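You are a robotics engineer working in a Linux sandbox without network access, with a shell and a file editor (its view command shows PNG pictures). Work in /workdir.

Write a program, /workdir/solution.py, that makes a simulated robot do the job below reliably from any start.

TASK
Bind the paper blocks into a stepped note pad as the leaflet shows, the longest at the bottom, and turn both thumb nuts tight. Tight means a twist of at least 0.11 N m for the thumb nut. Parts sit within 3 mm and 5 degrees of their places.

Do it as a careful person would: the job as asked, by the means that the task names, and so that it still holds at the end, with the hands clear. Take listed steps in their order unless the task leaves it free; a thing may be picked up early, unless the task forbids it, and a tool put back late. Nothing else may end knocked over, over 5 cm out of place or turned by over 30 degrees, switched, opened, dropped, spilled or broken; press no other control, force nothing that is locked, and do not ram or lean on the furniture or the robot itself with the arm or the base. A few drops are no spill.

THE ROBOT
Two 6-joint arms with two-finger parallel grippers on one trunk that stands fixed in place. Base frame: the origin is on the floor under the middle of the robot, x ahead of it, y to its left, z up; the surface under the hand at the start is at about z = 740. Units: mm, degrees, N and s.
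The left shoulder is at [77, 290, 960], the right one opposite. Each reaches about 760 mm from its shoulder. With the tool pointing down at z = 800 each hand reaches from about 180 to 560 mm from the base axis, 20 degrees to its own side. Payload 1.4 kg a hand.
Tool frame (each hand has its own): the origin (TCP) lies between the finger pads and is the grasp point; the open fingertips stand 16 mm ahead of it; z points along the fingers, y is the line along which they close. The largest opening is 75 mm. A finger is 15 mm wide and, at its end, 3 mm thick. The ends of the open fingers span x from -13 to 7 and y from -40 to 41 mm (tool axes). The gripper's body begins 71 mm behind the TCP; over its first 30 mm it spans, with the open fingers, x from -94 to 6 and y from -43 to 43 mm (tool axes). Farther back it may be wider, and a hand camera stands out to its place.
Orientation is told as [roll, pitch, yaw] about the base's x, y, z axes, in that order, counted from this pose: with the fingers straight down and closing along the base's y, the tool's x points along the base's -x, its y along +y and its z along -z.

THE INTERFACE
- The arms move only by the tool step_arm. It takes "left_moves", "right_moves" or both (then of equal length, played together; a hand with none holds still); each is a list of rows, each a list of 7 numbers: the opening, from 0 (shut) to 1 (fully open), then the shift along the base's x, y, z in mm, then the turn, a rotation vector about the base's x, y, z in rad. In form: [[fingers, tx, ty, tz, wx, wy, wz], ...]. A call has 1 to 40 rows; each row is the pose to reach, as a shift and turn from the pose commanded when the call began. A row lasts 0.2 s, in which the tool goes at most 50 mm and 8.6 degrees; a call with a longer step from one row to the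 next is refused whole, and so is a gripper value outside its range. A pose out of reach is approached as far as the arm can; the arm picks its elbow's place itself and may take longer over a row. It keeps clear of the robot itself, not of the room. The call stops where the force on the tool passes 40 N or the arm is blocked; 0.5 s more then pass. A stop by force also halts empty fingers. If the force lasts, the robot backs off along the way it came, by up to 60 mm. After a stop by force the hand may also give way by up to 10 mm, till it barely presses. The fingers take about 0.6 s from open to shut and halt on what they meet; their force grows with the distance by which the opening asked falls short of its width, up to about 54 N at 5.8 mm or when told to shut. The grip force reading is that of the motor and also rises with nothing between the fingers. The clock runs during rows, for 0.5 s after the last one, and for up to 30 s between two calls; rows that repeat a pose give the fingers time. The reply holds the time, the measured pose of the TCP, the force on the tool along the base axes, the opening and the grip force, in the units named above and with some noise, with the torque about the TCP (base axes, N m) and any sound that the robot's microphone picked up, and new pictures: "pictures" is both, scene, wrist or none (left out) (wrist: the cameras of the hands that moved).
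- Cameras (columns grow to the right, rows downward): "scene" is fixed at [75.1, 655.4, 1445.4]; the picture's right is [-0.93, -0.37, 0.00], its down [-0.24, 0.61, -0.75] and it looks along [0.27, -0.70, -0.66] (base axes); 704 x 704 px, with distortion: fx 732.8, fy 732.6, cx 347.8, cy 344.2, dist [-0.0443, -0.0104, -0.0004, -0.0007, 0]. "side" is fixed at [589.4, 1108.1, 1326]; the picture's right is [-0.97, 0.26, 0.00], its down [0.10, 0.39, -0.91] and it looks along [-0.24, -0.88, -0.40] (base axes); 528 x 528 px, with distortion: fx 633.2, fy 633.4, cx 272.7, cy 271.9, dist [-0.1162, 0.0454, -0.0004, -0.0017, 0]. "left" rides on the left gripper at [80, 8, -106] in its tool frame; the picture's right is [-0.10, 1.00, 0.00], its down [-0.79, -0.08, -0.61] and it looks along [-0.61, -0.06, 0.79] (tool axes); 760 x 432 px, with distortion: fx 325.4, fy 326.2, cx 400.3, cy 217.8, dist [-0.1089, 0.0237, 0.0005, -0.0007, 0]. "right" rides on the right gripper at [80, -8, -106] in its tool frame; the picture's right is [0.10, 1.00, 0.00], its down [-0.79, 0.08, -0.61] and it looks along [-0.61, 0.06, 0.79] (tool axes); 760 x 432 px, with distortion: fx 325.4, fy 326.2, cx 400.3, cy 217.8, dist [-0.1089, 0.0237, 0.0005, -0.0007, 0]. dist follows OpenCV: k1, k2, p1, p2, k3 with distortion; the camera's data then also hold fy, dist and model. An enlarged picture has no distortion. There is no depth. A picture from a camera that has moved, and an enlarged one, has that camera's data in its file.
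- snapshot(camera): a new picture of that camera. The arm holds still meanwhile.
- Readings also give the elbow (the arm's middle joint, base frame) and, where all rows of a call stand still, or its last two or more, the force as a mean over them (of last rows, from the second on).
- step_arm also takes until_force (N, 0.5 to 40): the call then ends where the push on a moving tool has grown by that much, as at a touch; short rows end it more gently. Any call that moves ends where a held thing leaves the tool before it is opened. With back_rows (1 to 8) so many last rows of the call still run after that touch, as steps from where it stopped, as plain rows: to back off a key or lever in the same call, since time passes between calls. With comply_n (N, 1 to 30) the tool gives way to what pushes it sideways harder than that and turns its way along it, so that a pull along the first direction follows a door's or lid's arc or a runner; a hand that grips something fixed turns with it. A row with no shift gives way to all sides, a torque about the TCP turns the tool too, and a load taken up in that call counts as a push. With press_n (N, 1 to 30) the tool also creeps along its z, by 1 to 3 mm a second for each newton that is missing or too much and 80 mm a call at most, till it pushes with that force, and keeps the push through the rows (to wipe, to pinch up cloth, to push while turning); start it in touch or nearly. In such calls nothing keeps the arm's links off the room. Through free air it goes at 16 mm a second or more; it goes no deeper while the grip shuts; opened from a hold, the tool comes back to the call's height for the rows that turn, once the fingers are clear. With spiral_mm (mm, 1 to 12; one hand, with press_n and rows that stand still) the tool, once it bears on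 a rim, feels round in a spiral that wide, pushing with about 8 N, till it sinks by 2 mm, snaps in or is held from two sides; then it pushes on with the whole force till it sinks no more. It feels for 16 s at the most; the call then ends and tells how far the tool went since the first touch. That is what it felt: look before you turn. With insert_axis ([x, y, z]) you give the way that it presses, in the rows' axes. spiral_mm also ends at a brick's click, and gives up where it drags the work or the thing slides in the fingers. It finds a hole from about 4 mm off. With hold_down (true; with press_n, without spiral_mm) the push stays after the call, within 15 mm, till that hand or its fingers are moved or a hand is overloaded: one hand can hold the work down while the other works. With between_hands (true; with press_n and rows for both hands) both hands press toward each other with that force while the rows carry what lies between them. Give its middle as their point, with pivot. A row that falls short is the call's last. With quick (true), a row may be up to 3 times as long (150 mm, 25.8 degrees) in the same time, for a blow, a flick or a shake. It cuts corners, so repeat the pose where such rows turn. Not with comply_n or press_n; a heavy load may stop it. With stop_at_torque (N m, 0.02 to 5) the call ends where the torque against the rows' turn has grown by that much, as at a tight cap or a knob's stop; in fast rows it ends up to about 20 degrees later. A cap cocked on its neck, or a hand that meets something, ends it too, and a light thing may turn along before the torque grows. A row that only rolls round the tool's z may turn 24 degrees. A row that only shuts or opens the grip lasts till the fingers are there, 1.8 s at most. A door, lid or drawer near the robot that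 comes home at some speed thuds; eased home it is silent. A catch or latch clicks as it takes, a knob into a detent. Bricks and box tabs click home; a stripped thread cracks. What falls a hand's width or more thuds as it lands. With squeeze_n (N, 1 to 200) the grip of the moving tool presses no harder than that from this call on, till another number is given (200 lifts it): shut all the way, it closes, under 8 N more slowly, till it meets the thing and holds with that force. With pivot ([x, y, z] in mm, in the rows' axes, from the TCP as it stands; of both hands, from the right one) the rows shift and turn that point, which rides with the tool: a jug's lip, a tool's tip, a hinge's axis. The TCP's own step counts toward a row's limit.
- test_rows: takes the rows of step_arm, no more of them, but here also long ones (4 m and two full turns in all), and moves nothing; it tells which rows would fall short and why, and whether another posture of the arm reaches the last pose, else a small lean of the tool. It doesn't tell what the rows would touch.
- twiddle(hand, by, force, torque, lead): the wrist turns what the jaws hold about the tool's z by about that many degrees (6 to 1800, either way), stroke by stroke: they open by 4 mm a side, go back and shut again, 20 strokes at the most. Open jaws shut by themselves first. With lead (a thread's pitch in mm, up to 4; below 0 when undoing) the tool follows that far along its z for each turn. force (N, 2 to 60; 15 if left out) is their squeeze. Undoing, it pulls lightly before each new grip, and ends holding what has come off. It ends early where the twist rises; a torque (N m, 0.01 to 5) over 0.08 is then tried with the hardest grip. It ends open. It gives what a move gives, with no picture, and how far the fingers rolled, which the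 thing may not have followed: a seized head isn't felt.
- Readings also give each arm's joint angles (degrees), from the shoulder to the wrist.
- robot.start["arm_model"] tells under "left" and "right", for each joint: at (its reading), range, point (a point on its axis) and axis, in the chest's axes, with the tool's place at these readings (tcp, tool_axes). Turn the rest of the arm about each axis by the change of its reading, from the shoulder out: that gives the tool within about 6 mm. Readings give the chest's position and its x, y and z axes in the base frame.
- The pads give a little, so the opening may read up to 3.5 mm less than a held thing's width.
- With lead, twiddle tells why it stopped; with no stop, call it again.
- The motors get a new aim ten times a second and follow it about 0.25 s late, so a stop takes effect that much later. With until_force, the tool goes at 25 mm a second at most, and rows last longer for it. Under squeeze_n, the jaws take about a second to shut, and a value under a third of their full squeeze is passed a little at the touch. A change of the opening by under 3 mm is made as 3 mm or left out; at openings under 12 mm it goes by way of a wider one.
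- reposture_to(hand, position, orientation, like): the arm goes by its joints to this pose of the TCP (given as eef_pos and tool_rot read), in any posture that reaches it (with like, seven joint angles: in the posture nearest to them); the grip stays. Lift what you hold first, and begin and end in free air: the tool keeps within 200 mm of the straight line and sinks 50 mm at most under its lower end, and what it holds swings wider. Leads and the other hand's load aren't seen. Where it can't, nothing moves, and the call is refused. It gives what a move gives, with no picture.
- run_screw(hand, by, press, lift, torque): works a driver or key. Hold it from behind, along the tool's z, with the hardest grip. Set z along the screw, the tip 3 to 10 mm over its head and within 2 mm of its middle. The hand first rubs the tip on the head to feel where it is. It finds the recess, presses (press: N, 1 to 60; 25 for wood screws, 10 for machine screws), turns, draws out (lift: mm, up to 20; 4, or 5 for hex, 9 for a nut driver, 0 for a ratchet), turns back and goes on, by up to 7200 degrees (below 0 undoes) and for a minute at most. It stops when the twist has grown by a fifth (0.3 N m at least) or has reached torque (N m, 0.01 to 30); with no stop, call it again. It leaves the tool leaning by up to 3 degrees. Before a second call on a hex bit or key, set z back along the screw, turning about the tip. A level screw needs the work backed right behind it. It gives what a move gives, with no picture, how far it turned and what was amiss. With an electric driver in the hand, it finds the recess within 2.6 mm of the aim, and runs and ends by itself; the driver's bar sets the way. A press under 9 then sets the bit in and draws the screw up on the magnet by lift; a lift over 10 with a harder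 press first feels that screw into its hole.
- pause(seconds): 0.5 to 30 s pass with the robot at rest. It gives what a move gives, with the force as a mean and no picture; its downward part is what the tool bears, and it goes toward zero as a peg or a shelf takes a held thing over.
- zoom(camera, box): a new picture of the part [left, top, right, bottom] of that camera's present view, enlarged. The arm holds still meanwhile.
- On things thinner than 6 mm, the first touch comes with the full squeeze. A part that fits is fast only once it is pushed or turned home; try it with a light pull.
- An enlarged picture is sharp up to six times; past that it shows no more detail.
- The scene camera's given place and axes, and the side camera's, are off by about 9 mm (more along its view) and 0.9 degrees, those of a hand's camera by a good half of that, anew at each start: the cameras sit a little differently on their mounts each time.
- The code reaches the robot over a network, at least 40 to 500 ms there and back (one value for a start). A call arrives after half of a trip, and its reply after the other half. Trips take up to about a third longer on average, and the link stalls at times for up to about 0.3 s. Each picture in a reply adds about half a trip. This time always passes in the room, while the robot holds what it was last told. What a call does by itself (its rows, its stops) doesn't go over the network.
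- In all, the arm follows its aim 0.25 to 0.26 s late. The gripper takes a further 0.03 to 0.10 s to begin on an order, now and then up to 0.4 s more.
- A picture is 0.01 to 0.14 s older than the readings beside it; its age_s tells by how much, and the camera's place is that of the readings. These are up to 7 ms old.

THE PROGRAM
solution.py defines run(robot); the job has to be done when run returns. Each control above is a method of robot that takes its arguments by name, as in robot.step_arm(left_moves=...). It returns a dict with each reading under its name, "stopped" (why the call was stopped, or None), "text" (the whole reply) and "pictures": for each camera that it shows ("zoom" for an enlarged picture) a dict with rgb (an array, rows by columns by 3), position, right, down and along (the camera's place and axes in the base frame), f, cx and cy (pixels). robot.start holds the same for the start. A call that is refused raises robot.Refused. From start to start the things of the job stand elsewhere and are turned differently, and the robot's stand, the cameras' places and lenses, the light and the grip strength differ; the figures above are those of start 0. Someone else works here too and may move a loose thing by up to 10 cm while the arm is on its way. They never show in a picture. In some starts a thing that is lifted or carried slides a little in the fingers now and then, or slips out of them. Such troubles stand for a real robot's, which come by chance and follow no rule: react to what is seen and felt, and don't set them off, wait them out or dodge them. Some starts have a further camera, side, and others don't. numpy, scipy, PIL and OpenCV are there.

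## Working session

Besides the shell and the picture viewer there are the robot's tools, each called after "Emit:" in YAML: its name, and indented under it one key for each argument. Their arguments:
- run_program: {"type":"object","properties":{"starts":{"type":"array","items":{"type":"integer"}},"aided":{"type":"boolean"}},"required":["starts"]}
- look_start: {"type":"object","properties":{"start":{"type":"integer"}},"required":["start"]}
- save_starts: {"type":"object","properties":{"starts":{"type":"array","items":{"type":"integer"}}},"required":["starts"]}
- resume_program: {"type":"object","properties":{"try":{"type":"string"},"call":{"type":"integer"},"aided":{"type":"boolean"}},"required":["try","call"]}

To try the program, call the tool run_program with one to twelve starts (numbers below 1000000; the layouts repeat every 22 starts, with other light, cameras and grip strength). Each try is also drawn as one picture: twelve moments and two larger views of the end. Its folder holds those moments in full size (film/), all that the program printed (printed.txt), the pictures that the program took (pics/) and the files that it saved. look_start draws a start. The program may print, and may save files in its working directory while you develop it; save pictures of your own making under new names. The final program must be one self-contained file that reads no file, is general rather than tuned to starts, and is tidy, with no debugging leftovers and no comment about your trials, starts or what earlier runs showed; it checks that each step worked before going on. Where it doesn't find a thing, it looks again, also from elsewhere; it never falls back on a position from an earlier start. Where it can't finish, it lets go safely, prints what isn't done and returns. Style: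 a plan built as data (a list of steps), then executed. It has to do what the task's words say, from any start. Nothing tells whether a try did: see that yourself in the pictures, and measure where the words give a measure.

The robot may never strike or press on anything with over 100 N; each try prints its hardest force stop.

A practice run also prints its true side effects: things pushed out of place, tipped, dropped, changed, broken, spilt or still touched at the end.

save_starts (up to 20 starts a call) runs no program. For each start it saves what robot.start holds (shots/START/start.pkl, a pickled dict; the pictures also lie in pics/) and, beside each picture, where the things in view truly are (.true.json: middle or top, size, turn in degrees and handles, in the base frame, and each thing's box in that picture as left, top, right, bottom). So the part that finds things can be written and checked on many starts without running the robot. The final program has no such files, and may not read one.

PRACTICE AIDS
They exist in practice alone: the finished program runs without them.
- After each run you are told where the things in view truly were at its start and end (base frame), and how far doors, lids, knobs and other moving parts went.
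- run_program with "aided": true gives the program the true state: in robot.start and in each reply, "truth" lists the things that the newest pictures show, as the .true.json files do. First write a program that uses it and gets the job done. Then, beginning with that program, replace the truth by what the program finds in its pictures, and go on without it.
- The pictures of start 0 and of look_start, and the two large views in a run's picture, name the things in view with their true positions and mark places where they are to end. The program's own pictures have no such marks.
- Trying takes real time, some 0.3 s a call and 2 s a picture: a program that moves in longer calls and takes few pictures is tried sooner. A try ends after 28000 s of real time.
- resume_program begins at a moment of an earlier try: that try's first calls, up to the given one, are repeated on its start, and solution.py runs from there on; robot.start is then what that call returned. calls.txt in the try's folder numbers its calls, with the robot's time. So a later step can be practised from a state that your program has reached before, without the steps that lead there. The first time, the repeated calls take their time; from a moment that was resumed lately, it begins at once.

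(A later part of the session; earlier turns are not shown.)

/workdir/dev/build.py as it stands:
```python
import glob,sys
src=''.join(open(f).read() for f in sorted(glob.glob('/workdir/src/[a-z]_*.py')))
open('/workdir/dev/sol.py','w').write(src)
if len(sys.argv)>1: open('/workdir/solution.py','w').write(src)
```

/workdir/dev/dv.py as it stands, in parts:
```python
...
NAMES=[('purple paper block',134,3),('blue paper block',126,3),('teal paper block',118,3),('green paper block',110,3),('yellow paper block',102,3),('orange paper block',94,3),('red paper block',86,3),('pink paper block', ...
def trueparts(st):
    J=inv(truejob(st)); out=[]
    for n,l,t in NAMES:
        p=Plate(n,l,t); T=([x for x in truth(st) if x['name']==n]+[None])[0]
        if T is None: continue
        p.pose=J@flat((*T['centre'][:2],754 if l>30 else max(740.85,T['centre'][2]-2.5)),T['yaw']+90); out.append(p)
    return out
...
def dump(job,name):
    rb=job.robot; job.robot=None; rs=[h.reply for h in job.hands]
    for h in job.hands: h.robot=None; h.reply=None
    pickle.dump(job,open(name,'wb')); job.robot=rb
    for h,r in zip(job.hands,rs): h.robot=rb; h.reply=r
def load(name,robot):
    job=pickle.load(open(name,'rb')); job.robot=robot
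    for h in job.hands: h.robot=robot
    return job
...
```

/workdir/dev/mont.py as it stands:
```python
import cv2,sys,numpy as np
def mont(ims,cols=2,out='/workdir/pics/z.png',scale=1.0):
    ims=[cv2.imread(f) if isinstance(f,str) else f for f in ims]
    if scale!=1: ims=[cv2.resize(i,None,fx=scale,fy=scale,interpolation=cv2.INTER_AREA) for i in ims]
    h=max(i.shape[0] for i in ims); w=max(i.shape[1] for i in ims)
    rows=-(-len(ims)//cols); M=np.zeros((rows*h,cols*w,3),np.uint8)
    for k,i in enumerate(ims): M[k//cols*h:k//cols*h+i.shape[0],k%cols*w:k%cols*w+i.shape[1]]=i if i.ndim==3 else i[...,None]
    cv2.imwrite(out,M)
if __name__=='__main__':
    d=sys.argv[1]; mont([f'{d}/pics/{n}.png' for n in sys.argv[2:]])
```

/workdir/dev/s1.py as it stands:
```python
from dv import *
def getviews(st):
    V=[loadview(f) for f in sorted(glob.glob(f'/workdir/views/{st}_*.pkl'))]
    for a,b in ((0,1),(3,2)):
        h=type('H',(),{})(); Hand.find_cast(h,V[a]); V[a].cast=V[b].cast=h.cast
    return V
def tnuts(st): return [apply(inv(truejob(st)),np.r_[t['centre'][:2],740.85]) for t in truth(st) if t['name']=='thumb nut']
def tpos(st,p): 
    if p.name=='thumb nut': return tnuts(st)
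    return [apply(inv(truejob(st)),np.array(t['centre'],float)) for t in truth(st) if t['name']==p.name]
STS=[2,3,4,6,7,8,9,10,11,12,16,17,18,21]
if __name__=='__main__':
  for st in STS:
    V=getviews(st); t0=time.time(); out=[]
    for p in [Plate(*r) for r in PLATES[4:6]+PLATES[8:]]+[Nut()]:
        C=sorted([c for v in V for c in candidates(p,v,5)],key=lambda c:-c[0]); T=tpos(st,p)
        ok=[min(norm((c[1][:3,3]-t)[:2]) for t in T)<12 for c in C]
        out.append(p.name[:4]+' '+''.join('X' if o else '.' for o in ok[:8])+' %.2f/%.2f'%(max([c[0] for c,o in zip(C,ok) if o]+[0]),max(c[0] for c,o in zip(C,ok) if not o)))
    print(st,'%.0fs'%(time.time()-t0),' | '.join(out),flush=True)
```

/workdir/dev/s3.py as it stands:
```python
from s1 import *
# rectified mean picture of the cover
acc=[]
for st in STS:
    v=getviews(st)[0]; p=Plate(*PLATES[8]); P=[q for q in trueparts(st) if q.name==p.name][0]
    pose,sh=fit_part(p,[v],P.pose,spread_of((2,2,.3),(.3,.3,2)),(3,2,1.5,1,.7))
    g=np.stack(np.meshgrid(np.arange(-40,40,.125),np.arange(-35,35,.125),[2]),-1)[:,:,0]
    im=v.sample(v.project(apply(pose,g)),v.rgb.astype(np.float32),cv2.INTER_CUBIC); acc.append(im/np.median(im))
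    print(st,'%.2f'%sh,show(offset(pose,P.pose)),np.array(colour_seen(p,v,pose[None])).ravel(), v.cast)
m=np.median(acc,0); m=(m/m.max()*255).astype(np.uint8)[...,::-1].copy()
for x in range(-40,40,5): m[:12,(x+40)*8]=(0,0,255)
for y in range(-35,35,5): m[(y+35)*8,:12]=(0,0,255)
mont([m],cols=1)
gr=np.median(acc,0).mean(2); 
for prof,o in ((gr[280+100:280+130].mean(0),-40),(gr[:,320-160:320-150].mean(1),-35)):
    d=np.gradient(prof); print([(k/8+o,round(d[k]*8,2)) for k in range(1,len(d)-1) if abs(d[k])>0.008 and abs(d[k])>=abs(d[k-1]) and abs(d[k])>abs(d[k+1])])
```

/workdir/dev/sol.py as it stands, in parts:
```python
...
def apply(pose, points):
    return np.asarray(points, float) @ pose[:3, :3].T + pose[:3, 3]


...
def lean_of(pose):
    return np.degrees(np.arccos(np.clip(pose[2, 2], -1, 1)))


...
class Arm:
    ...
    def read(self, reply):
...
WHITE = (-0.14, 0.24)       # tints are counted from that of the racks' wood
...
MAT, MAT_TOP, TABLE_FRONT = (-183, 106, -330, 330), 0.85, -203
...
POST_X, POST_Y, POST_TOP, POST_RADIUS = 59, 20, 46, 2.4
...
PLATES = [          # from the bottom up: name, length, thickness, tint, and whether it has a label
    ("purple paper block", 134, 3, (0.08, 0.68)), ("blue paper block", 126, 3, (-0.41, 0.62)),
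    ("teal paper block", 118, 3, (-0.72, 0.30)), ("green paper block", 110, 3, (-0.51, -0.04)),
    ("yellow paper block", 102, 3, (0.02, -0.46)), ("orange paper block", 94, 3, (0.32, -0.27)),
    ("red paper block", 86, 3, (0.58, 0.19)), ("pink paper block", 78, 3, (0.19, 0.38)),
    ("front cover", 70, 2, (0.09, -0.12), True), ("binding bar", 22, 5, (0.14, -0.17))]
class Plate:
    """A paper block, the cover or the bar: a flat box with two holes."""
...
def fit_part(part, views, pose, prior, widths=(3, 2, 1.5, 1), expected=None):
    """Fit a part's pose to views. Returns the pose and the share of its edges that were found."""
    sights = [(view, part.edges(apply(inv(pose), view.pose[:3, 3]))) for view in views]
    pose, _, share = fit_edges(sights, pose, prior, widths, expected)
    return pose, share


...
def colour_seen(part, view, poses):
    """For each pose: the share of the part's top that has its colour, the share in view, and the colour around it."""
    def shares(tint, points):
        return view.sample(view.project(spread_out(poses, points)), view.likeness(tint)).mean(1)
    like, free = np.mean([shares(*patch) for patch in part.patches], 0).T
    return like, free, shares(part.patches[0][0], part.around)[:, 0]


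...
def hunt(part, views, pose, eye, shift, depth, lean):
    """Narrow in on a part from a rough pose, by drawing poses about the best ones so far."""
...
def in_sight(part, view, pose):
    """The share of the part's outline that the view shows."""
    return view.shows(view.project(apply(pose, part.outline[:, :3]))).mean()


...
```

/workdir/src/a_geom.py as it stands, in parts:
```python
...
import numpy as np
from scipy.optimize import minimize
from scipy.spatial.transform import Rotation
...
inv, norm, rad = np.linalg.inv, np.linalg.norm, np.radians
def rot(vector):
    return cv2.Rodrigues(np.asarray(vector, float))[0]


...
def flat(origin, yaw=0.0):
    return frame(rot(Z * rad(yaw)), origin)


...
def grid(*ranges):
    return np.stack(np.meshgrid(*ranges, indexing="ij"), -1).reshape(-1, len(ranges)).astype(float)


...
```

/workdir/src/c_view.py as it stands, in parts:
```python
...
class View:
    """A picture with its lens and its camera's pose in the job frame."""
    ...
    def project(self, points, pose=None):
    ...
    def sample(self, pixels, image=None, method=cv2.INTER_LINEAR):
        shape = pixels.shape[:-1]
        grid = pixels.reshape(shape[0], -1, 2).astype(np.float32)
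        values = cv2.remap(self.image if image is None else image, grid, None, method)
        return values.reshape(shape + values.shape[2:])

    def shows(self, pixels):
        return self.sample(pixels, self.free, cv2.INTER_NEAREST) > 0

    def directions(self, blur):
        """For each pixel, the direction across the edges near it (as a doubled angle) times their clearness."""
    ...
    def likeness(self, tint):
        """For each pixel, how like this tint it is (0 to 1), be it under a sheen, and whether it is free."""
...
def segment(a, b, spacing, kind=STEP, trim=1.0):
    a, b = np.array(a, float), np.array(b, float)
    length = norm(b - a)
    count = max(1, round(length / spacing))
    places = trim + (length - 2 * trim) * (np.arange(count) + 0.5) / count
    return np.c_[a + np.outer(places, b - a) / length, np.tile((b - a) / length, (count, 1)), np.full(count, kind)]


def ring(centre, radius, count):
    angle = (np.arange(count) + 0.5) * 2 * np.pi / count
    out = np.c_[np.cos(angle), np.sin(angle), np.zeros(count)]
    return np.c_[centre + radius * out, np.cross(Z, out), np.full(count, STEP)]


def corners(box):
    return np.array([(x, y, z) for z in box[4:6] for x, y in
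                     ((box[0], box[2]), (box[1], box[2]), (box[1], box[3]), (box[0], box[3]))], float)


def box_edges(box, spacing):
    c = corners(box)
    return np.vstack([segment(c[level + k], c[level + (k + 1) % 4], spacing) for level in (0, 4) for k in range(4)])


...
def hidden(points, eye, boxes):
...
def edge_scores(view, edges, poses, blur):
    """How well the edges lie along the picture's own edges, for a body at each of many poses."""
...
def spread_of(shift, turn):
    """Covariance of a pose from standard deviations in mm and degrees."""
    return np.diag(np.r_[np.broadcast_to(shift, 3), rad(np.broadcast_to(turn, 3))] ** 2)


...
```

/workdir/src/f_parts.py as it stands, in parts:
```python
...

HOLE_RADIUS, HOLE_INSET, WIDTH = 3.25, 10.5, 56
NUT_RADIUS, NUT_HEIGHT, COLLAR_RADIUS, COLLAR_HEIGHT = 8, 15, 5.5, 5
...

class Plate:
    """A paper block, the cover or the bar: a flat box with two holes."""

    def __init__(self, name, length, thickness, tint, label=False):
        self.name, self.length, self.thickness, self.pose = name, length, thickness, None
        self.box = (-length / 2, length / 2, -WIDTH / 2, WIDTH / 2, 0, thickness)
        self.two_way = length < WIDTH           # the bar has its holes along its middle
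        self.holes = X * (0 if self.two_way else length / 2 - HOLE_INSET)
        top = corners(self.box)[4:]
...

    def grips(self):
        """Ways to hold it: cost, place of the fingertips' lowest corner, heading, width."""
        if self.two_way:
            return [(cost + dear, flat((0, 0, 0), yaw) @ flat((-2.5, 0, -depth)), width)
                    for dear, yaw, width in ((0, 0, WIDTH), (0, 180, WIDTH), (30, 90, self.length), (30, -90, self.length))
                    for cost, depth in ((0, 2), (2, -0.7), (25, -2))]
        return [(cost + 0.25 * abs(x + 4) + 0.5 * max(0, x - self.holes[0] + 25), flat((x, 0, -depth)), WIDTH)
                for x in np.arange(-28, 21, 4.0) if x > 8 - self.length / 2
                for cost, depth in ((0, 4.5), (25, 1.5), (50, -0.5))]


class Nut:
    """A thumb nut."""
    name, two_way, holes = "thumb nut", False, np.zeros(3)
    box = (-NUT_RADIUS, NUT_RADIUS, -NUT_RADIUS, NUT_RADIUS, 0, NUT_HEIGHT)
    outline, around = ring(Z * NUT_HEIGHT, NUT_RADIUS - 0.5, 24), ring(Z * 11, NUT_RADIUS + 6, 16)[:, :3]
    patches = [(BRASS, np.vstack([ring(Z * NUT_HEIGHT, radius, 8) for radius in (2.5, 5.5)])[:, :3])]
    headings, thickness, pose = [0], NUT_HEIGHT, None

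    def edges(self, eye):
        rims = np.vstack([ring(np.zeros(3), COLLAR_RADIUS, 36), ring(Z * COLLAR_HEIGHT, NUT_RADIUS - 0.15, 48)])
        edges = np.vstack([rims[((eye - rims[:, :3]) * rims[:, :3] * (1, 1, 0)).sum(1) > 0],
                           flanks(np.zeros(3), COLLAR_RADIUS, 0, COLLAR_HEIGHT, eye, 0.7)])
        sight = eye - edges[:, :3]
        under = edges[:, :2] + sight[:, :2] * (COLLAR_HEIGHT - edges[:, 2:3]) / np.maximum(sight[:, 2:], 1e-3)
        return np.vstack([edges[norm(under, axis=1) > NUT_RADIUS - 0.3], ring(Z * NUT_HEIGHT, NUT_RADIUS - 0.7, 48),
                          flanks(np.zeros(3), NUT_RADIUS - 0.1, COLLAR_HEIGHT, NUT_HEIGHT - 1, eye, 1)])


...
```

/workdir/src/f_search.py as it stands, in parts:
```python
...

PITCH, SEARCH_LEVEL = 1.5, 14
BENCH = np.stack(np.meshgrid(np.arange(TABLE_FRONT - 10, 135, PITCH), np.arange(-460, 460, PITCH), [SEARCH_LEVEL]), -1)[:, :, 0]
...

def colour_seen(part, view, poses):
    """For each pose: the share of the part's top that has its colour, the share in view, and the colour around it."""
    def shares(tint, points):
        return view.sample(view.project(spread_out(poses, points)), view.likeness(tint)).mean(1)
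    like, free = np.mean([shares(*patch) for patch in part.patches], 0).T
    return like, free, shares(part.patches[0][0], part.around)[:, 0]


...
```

View /workdir/pics/z.png

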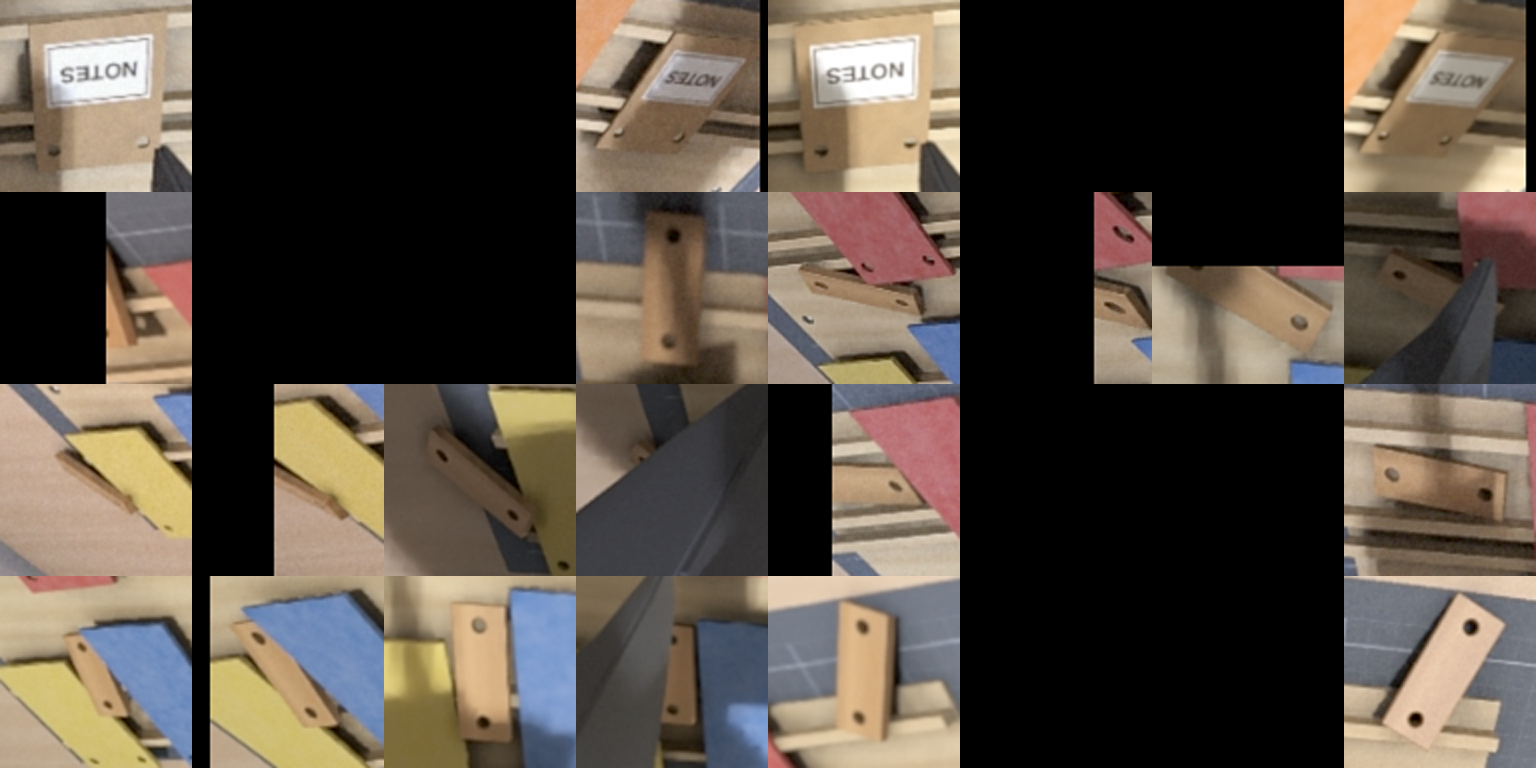

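```bash
cd /workdir/dev; python3 - <<'E'
s=open('dv.py').read()
s=s.replace("for n,l,t in NAMES:\n        p=Plate(n,l,t);","for n,l,t,*r in PLATES:\n        p=Plate(n,l,t,*r);")
open('dv.py','w').write(s)
E
python3 s3.py
```

```text
2 0.60 [ 0.59 -0.37 -0.09 -0.01  0.29  0.27] [0.79 1.   0.9 ] [ 0.14 -0.24]
3 0.65 [ 1.42  0.42 -0.05 -0.01  0.36 -0.51] [0.91 1.   0.83] [ 0.16 -0.23]
4 0.71 [ 0.42 -0.07 -0.13 -0.03  0.18 -0.1 ] [0.94 1.   0.79] [ 0.15 -0.22]
6 0.62 [ 0.22 -0.24 -0.09  0.03  0.17 -0.32] [0.75 1.   0.78] [ 0.23 -0.3 ]
7 0.74 [ 0.33 -0.24 -0.11 -0.02  0.24 -0.37] [0.83 0.98 0.79] [ 0.13 -0.18]
8 0.76 [ 0.29  0.41 -0.14 -0.01  0.23 -0.47] [0.63 0.97 0.73] [ 0.1  -0.16]
9 0.67 [ 0.42 -0.12 -0.11 -0.01  0.19 -0.19] [0.77 0.95 0.77] [ 0.14 -0.27]
10 0.75 [ 0.24 -0.18 -0.1  -0.01  0.15 -0.32] [0.9  1.   0.89] [ 0.18 -0.3 ]
11 0.73 [ 0.6  -0.29 -0.05  0.06  0.25  0.23] [0.71 0.9  0.73] [ 0.18 -0.23]
12 0.70 [ 0.42 -0.27 -0.12 -0.02  0.3   0.09] [0.84 0.98 0.8 ] [ 0.15 -0.2 ]
16 0.69 [ 0.51 -0.23 -0.1  -0.03  0.25  0.16] [0.73 1.   0.75] [ 0.17 -0.29]
17 0.63 [ 0.48 -0.28 -0.11 -0.01  0.3   0.18] [0.5  0.98 0.82] [ 0.11 -0.26]
18 0.78 [ 0.13  0.09 -0.12  0.04  0.18  0.4 ] [0.73 0.93 0.67] [ 0.13 -0.26]
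21 0.69 [ 0.52 -0.3  -0.12 -0.02  0.26  0.07] [0.77 0.95 0.78] [ 0.13 -0.17]
[(-37.875, np.float32(-0.11)), (-35.5, np.float32(0.23)), (-26.375, np.float32(0.54)), (-25.25, np.float32(-0.32)), (-23.75, np.float32(0.53)), (-19.875, np.float32(0.07)), (-19.125, np.float32(0.08)), (-15.375, np.float32(-0.34)), (-14.875, np.float32(-0.34)), (-13.125, np.float32(-0.16)), (-12.125, np.float32(-0.14)), (-9.375, np.float32(0.48)), (-7.625, np.float32(0.08)), (-0.5, np.float32(-0.68)), (0.625, np.float32(0.35)), (1.0, np.float32(0.39)), (2.125, np.float32(-0.69)), (19.25, np.float32(-0.09)), (34.75, np.float32(0.22))]
[(-33.625, np.float32(-0.13)), (-33.375, np.float32(-0.13)), (-30.875, np.float32(-0.16)), (-28.625, np.float32(0.29)), (-27.75, np.float32(0.29)), (-22.5, np.float32(0.34)), (-20.875, np.float32(-0.48)), (-20.5, np.float32(0.23)), (-19.875, np.float32(0.62)), (19.375, np.float32(-0.55)), (19.875, np.float32(-0.62)), (21.125, np.float32(0.58)), (22.0, np.float32(-0.74)), (22.375, np.float32(-0.56)), (23.25, np.float32(-0.14)), (23.75, np.float32(0.07)), (34.125, np.float32(0.07))]
```

View /workdir/pics/z.png

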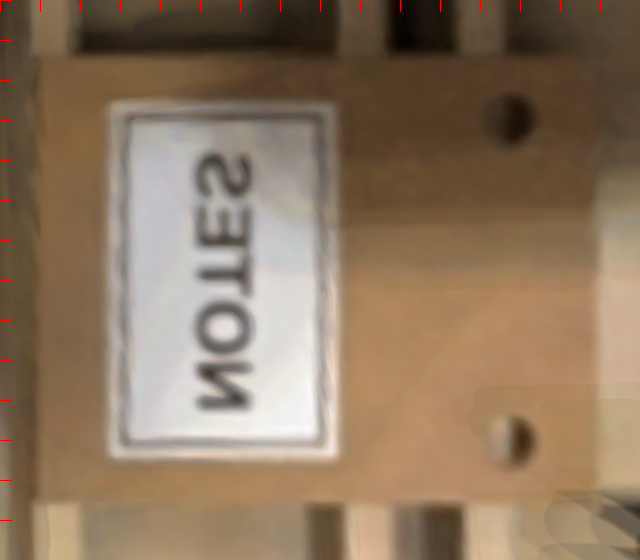

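```bash
cd /workdir; python3 - <<'E'
def sub(f,a,b):
    s=open(f).read(); assert a in s,(f,a); open(f,'w').write(s.replace(a,b))
s=open('src/f_parts.py').read()
i=s.index('class Plate:'); j=s.index('    def grips(self):')
s=s[:i]+'''def rectangle(box, count):
    """The edges round a box's top, with so many points on each."""
    top = corners(box)[4:]
    return np.vstack([segment(top[k - 1], top[k], norm(top[k] - top[k - 1]) / count) for k in range(4)])


class Plate:
    """A paper block, the cover or the bar: a flat box with two holes."""

    def __init__(self, name, length, thickness, tint, label=False):
        self.name, self.length, self.thickness, self.pose = name, length, thickness, None
        self.box = (-length / 2, length / 2, -WIDTH / 2, WIDTH / 2, 0, thickness)
        self.two_way = length < WIDTH           # the bar has its holes along its middle
        self.headings = range(0, 180 if self.two_way else 360, 6)
        self.holes = X * (0 if self.two_way else length / 2 - HOLE_INSET)
        self.spots = self.holes + grid([0], (POST_Y, -POST_Y), [thickness])
        self.marks = np.vstack([ring(spot, HOLE_RADIUS, 12) for spot in self.spots])
        face = grid(np.linspace(-1, 1, 2 if self.two_way else 7) * (length / 2 - 3.5), np.linspace(-24.5, 24.5, 7), [thickness])
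        self.patches = [(tint, face)]
        if label:
            self.marks = np.vstack([self.marks, rectangle((*LABEL, 0, thickness), 8)])
            self.patches = [(tint, face[face[:, 0] > 9]), (WHITE, grid((-20, -5), (-15, -5, 5, 15), [thickness]))]
        self.outline = np.vstack([rectangle(self.box, 12), self.marks])
        self.around = rectangle(np.add(self.box, (-4, 4, -4, 4, 0, 0)), 6)[:, :3]

    def edges(self, eye):
        edges = np.vstack([box_edges(self.box, 1.5), self.marks])
        return edges[~hidden(edges[:, :3], eye, self.box)]

'''+s[j:]
s=s.replace("HOLE_RADIUS, HOLE_INSET, WIDTH = 3.25, 10.5, 56","HOLE_RADIUS, HOLE_INSET, WIDTH, LABEL = 3.25, 10.5, 56, (-26.4, 2.2, -22.3, 22.3)")
s=s.replace("headings, thickness, pose = [0], NUT_HEIGHT, None","headings, spots, thickness, pose = [0], np.zeros((0, 3)), NUT_HEIGHT, None")
open('src/f_parts.py','w').write(s)
s=open('src/f_search.py').read()
i=s.index('PITCH, SEARCH_LEVEL'); j=s.index('def colour_seen')
s=s[:i]+'''PITCH, SEARCH_LEVEL, PADDED = 1.5, 14, (675, 288)
BENCH = np.stack(np.meshgrid(np.arange(TABLE_FRONT - 10, 135, PITCH), np.arange(-460, 460, PITCH), [SEARCH_LEVEL]), -1)[:, :, 0]


def layers(part, view):
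    """Edges, dark spots and the part's colours, on a level grid over the bench: x along columns, y along rows."""
    pixels = view.project(BENCH)
    plan = View(dict(rgb=view.sample(pixels), f=1, cx=0, cy=0), None, view.cast)
    plan.free = cv2.erode(view.shows(pixels).astype(np.uint8), np.ones((3, 3)))
    grey = cv2.GaussianBlur(np.log(plan.image.mean(2) + 10), (0, 0), 1.2)
    xx, xy, yy = (cv2.Sobel(grey, -1, 2 - k, k, scale=1 / 4) for k in range(3))
    dent = np.maximum(xx + yy - np.hypot(xx - yy, 2 * xy), 0) * plan.free
    spots = cv2.GaussianBlur(cv2.dilate(dent / (dent + 0.03), np.ones((3, 3))), (0, 0), 0.8)
    return np.array([*np.moveaxis(plan.directions(1.2), 2, 0), spots, *(plan.likeness(tint)[..., 0] for tint, _ in part.patches)])


def template(part, heading):
    """What those layers should hold about a part with this heading."""
    turn, kernel = rot(Z * rad(heading)).T, np.zeros((3 + len(part.patches), *PADDED), np.float32)
    dx, dy, _ = (part.outline[:, 3:6] @ turn).T
    terms = [(0, part.outline, 2 * (dy * dy - dx * dx)), (1, part.outline, -4 * dx * dy), (2, part.spots, 1), (3, part.around, -0.5)]
    for layer, points, weights in terms + [(3 + k, points, 1 / len(part.patches)) for k, (_, points) in enumerate(part.patches)]:
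        columns, rows, _ = np.round(-points[:, :3] @ turn / PITCH).astype(int).T
        np.add.at(kernel[layer], (rows, columns), weights / max(len(points), 1))
    return kernel


def candidates(part, views, count):
    """The likeliest poses of a part that lies about level anywhere on the bench, each with its score and view."""
    spectra = fft.rfft2(np.array([layers(part, view) for view in views], np.float32), PADDED)
    best, which, found = np.full((len(views), *BENCH.shape[:2]), -np.inf), 0, []
    for heading in part.headings:
        score = fft.irfft2((spectra * fft.rfft2(template(part, heading))).sum(1), PADDED)[:, :best.shape[1], :best.shape[2]]
        best, which = np.maximum(best, score), np.where(score > best, heading, which)
    for _ in range(count):
        cell = np.unravel_index(np.argmax(best), best.shape)
        found.append((best[cell], flat(BENCH[cell[1:]] - Z * part.thickness, which[cell]), views[cell[0]]))
        best[:, norm(BENCH - BENCH[cell[1:]], axis=2) < 12] = -np.inf
    return found


'''+s[j:]
open('src/f_search.py','w').write(s)
sub('src/a_geom.py','from scipy.optimize','from scipy import fft\nfrom scipy.optimize')
sub('dev/s1.py',"C=sorted([c for v in V for c in candidates(p,v,5)],key=lambda c:-c[0])","C=candidates(p,V,8)")
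E
python3 dev/build.py; cd dev; python3 s1.py
```

```text
2 5s yell X.....X. 2.85/1.73 | oran X....... 2.73/2.06 | fron X....X.. 2.37/1.73 | bind X..X.... 2.27/1.99 | thum XX...... 2.35/1.49
3 4s yell X....... 2.60/1.73 | oran X......X 2.69/2.08 | fron X...X... 2.30/1.76 | bind X....... 2.83/2.68 | thum XX..X... 2.29/1.37
4 5s yell X.X..... 2.65/1.81 | oran X.....X. 2.70/2.01 | fron X....... 2.23/1.68 | bind XX...... 2.21/1.86 | thum XX...... 2.33/1.34
6 4s yell X....... 2.56/1.79 | oran X....... 2.66/2.01 | fron X...X... 2.14/1.55 | bind .X...... 1.92/1.94 | thum XX..X... 2.34/1.44
7 4s yell X....... 2.89/1.76 | oran X......X 2.77/2.13 | fron X....... 2.19/1.55 | bind ........ 0.00/1.96 | thum XX...... 2.37/1.31
8 4s yell X....... 2.60/1.74 | oran X....X.. 2.69/2.05 | fron .X...... 1.55/1.74 | bind X....... 2.20/2.06 | thum XX.X.... 2.29/1.47
9 5s yell X....... 2.74/1.74 | oran X......X 2.66/2.02 | fron X....... 1.89/1.67 | bind ..X..... 1.90/1.93 | thum XX.....X 2.33/1.38
10 4s yell X....... 2.88/1.76 | oran X....... 2.75/2.11 | fron X....... 2.25/1.73 | bind X....... 2.33/1.95 | thum XX...... 2.33/1.36
11 5s yell X....... 2.70/1.72 | oran X......X 2.72/2.10 | fron X....X.. 2.31/1.75 | bind .X...... 2.03/2.06 | thum XX.....X 2.37/1.33
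12 5s yell X....... 2.66/1.84 | oran X....... 2.76/2.11 | fron X....... 2.43/1.74 | bind XX...... 3.00/2.02 | thum XX...... 2.35/1.41
16 5s yell X....... 2.56/1.75 | oran X....... 2.65/2.06 | fron X....... 2.08/1.65 | bind X....... 2.63/2.11 | thum XX...X.. 2.39/1.46
17 5s yell X....... 2.52/1.76 | oran X....... 2.73/2.05 | fron X....... 2.39/1.75 | bind XX...... 3.01/1.95 | thum XX...... 2.27/1.46
18 4s yell X....... 2.80/1.81 | oran X....... 2.73/2.04 | fron X.....X. 2.28/1.74 | bind X....... 2.57/1.99 | thum XX...... 2.33/1.52
21 4s yell X....... 2.67/1.72 | oran X...X... 2.72/2.09 | fron X......X 2.38/1.75 | bind X....... 2.56/1.98 | thum XX...... 2.38/1.40
```

```bash
cd /workdir; cat > dev/s4.py <<'E'
from s1 import *
R=[]
for st in STS:
    V=getviews(st); t0=time.time()
    for p in [Plate(*r) for r in PLATES]+[Nut()]:
        T=tpos(st,p)
        for sc,pose,v in candidates(p,V,5 if p.name[:4] in('bind','fron','thum') else 2):
            W=[w for w in V if in_sight(p,w,pose)>.5 and norm(w.pose[:2,3]-pose[:2,3])<1.2*w.pose[2,3]] or [v]
            lean=12 if p.two_way else 0.1 if p.name=='thumb nut' else 1.5
            q=hunt(p,W,pose,v.pose[:3,3],2,7,lean)
            q,sh=fit_part(p,W,q,spread_of(2,(lean/3,lean/3,2)),(2,1.5,1,.8))
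            like,free,ar=np.sum([colour_seen(p,w,q[None]) for w in W],0).ravel()
            es=sum(edge_scores(w,p.outline,q[None],1)[0] for w in W)/free
            c=apply(q,Z*p.thickness/2*(p.name!='thumb nut')); e=min((c-t for t in T),key=norm)
            R.append((st,p.name[:4],norm(e[:2])<6,sc,sh,like/free,ar/free,es,len(W),lean_of(q),*e))
    print(st,time.time()-t0,flush=True)
pickle.dump(R,open('/tmp/R.pkl','wb'))
E
cat > dev/s5.py <<'E'
from s1 import *
R=pickle.load(open('/tmp/R.pkl','rb'))
for n in dict.fromkeys(r[1] for r in R):
    t=np.array([r[3:] for r in R if r[1]==n and r[2]],float); f=np.array([r[3:] for r in R if r[1]==n and not r[2]],float)
    print(n,len(t),'true min',t.min(0)[:5],'lean',t[:,6].max().round(1),'err',t[:,7:].mean(0),t[:,7:].std(0),'| false max',f.max(0)[:5] if len(f) else '')
for r in R:
    if r[1] in('bind',) and (r[2] or r[4]*r[5]>.45): print(r[:3],np.array(r[3:],float))
E
cd dev; python3 s4.py; python3 s5.py
```

```text
2 16.593549013137817
3 11.977915525436401
4 11.351152181625366
6 12.008402109146118
7 18.110772371292114
8 16.381029844284058
9 14.962345123291016
10 15.981954097747803
11 15.567605018615723
12 15.204108238220215
16 14.411996841430664
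17 15.234163999557495
18 13.132217645645142
21 14.144904613494873
purp 15 true min [1.85 0.54 0.79 0.   0.51] lean 2.0 err [0.3  0.67 0.31] [0.51 0.84 0.86] | false max [2.2  0.76 0.69 0.25 0.6 ]
blue 14 true min [2.61 0.69 0.84 0.   0.53] lean 0.6 err [ 0.43 -0.17  0.31] [0.81 0.13 0.71] | false max [1.97 0.73 0.63 0.21 0.61]
teal 17 true min [1.76 0.62 0.79 0.   0.49] lean 0.8 err [-0.05 -0.02  0.69] [0.39 0.1  0.36] | false max [1.89 0.74 0.01 0.   0.6 ]
gree 16 true min [1.76 0.53 0.85 0.   0.38] lean 4.1 err [0.45 0.81 0.17] [1.1  0.92 1.17] | false max [2.01 0.73 0.94 0.09 0.68]
yell 17 true min [1.76 0.55 0.64 0.03 0.45] lean 9.7 err [ 0.89 -0.72 -1.15] [1.74 1.29 2.8 ] | false max [1.84 0.73 0.03 0.05 0.73]
oran 14 true min [2.65 0.68 0.78 0.11 0.65] lean 0.5 err [-0.08 -0.07  0.77] [0.13 0.09 0.12] | false max [2.13 0.59 0.96 0.62 0.38]
red  14 true min [2.51 0.72 0.77 0.   0.49] lean 2.4 err [ 1.13 -0.35 -1.57] [0.4  0.3  0.68] | false max [2.01 0.81 0.04 0.   0.72]
pink 14 true min [2.59 0.59 0.95 0.01 0.54] lean 0.8 err [ 1.45  1.82 -1.29] [1.15 0.73 1.12] | false max [2.04 0.66 0.98 0.36 0.66]
fron 14 true min [1.55 0.66 0.57 0.72 0.5 ] lean 2.2 err [ 0.88 -0.04 -0.82] [0.92 0.29 0.85] | false max [1.76 0.57 0.95 0.69 0.41]
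bind 19 true min [1.87 0.55 0.65 0.01 0.53] lean 23.9 err [ 0.36 -0.22 -0.17] [1.02 1.17 1.72] | false max [2.06 0.72 0.99 0.89 0.63]
thum 31 true min [1.26 0.63 0.75 0.   0.66] lean 2.3 err [-0.1   0.23 -0.99] [0.36 0.3  0.42] | false max [1.52 0.53 0.98 0.63 0.68]
(2, 'bind', np.True_) [ 2.27  0.75  0.71  0.31  0.73  2.   15.02 -0.45  0.13  0.93]
(2, 'bind', np.False_) [  1.99   0.6    0.95   0.61   0.52   1.    27.75  41.19 240.57  15.29]
(2, 'bind', np.True_) [ 1.87  0.75  0.71  0.31  0.73  2.   15.21 -0.44  0.14  0.93]
(2, 'bind', np.False_) [   1.72    0.55    0.82    0.16    0.45    1.     11.06  192.63 -127.18   13.02]
(3, 'bind', np.True_) [ 2.83  0.61  0.99  0.14  0.76  1.    2.57  2.92  2.7  -4.83]
(3, 'bind', np.True_) [ 2.68  0.65  0.99  0.13  0.76  1.    2.75 -0.8  -0.71  2.95]
(3, 'bind', np.False_) [  1.98   0.66   0.85   0.61   0.53   2.    38.98  34.49 239.56   9.68]
(3, 'bind', np.False_) [  1.98   0.66   0.85   0.65   0.61   2.    42.21 -10.02 202.96  19.13]
(4, 'bind', np.True_) [ 2.21  0.7   0.95  0.11  0.77  3.   15.98 -0.46  0.44  0.42]
(4, 'bind', np.True_) [ 1.99  0.7   0.95  0.11  0.77  3.   16.01 -0.46  0.45  0.41]
(4, 'bind', np.False_) [  1.8    0.52   0.98   0.48   0.45   2.     1.37  47.6  195.59   2.4 ]
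(6, 'bind', np.True_) [ 1.92  0.55  0.93  0.42  0.61  1.   23.88  0.    0.05  0.27]
(7, 'bind', np.False_) [ 1.76  0.57  0.8   0.13  0.45  1.   11.17 92.13  1.9   6.39]
(7, 'bind', np.False_) [  1.71   0.65   0.94   0.51   0.31   1.    44.65 -38.2  381.88  18.95]
(8, 'bind', np.True_) [ 2.2   0.79  0.81  0.56  0.63  1.    2.11  1.3  -1.39 -2.7 ]
(8, 'bind', np.False_) [  2.06   0.51   0.94   0.66   0.4    1.    13.13  42.18 414.   -23.21]
(9, 'bind', np.False_) [   1.93    0.63    0.73    0.62    0.44    1.     21.91 -120.71  372.55    9.75]
(9, 'bind', np.False_) [   1.91    0.56    0.82    0.42    0.42    2.      7.42 -130.77  372.56    8.14]
(9, 'bind', np.True_) [ 1.9   0.64  0.95  0.28  0.7   1.   14.91  1.16 -0.26 -0.76]
(10, 'bind', np.True_) [ 2.33  0.67  0.86  0.66  0.53  2.    0.25  2.11 -3.83 -2.95]
(10, 'bind', np.False_) [  1.95   0.6    0.76   0.28   0.41   2.     2.92  85.86 228.56  10.99]
(10, 'bind', np.False_) [  1.94   0.61   0.83   0.67   0.49   1.    27.07 -66.75 526.33  16.59]
(11, 'bind', np.False_) [   2.06    0.63    0.84    0.55    0.48    1.     27.62 -154.36  462.56   14.  ]
(11, 'bind', np.True_) [ 2.03  0.71  0.88  0.57  0.53  1.   19.82  1.77 -0.98 -1.13]
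(11, 'bind', np.False_) [ 1.74  0.59  0.84  0.21  0.46  1.   11.8  -3.76 95.61 13.37]
(12, 'bind', np.True_) [ 3.    0.85  0.98  0.1   0.76  3.    0.64 -0.09  0.08  0.69]
(12, 'bind', np.True_) [ 2.27  0.85  0.98  0.1   0.76  3.    0.64 -0.09  0.09  0.69]
(12, 'bind', np.False_) [   2.02    0.59    0.87    0.66    0.53    1.     34.06 -112.89  226.37    1.33]
(16, 'bind', np.True_) [ 2.63  0.69  0.95  0.15  0.65  2.    0.29  0.48 -0.49 -0.19]
(16, 'bind', np.True_) [ 2.11  0.69  0.95  0.15  0.65  2.    0.47  0.6  -0.61 -0.36]
(17, 'bind', np.True_) [ 3.01  0.82  0.98  0.01  0.79  2.    2.18 -0.4  -0.12  1.19]
(17, 'bind', np.True_) [ 2.34  0.82  0.98  0.01  0.79  2.    2.21 -0.4  -0.12  1.18]
(17, 'bind', np.False_) [  1.95   0.6    0.83   0.53   0.47   1.    17.48   8.49 159.5   21.73]
(17, 'bind', np.False_) [  1.86   0.51   0.98   0.89   0.54   1.    62.46  51.41 212.77   0.71]
(18, 'bind', np.True_) [ 2.57  0.85  0.65  0.28  0.79  1.   12.36  0.53  0.59 -0.62]
(18, 'bind', np.False_) [  1.99   0.67   0.85   0.64   0.51   1.    61.52  45.29 -23.51  12.99]
(18, 'bind', np.False_) [  1.86   0.64   0.94   0.58   0.44   1.    22.16  98.97 -17.31 -43.94]
(21, 'bind', np.True_) [ 2.56  0.77  0.85  0.22  0.77  2.   21.89 -0.49 -0.29  0.61]
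(21, 'bind', np.False_) [  1.98   0.63   0.95   0.66   0.56   1.    34.44  30.48 207.41  10.86]
(21, 'bind', np.False_) [   1.72    0.63    0.8     0.19    0.46    1.      7.81  183.58 -160.82    8.51]
```

```bash
cd /workdir/dev; cat > s6.py <<'E'
from s1 import *
ims=[]
for st,k in ((10,2),(3,3),(17,2)):
    v=getviews(st)[k]
    g=np.stack(np.meshgrid(np.arange(-700,-200,1.),np.arange(-300,400,1.),[0]),-1)[:,:,0][...,[1,0,2]]
    im=v.sample(v.project(g),v.rgb)[...,::-1].copy()
    for y in range(-700,-200,50): im[::10,y+700]=(0,0,255); cv2.putText(im,str(y),(y+700,15),0,.4,(0,255,255))
    for x in range(-300,400,100): cv2.putText(im,str(x),(0,x+300),0,.4,(0,255,255))
    ims.append(im)
mont(ims,cols=3)
E
python3 s6.py
```

```text
(no output)
```

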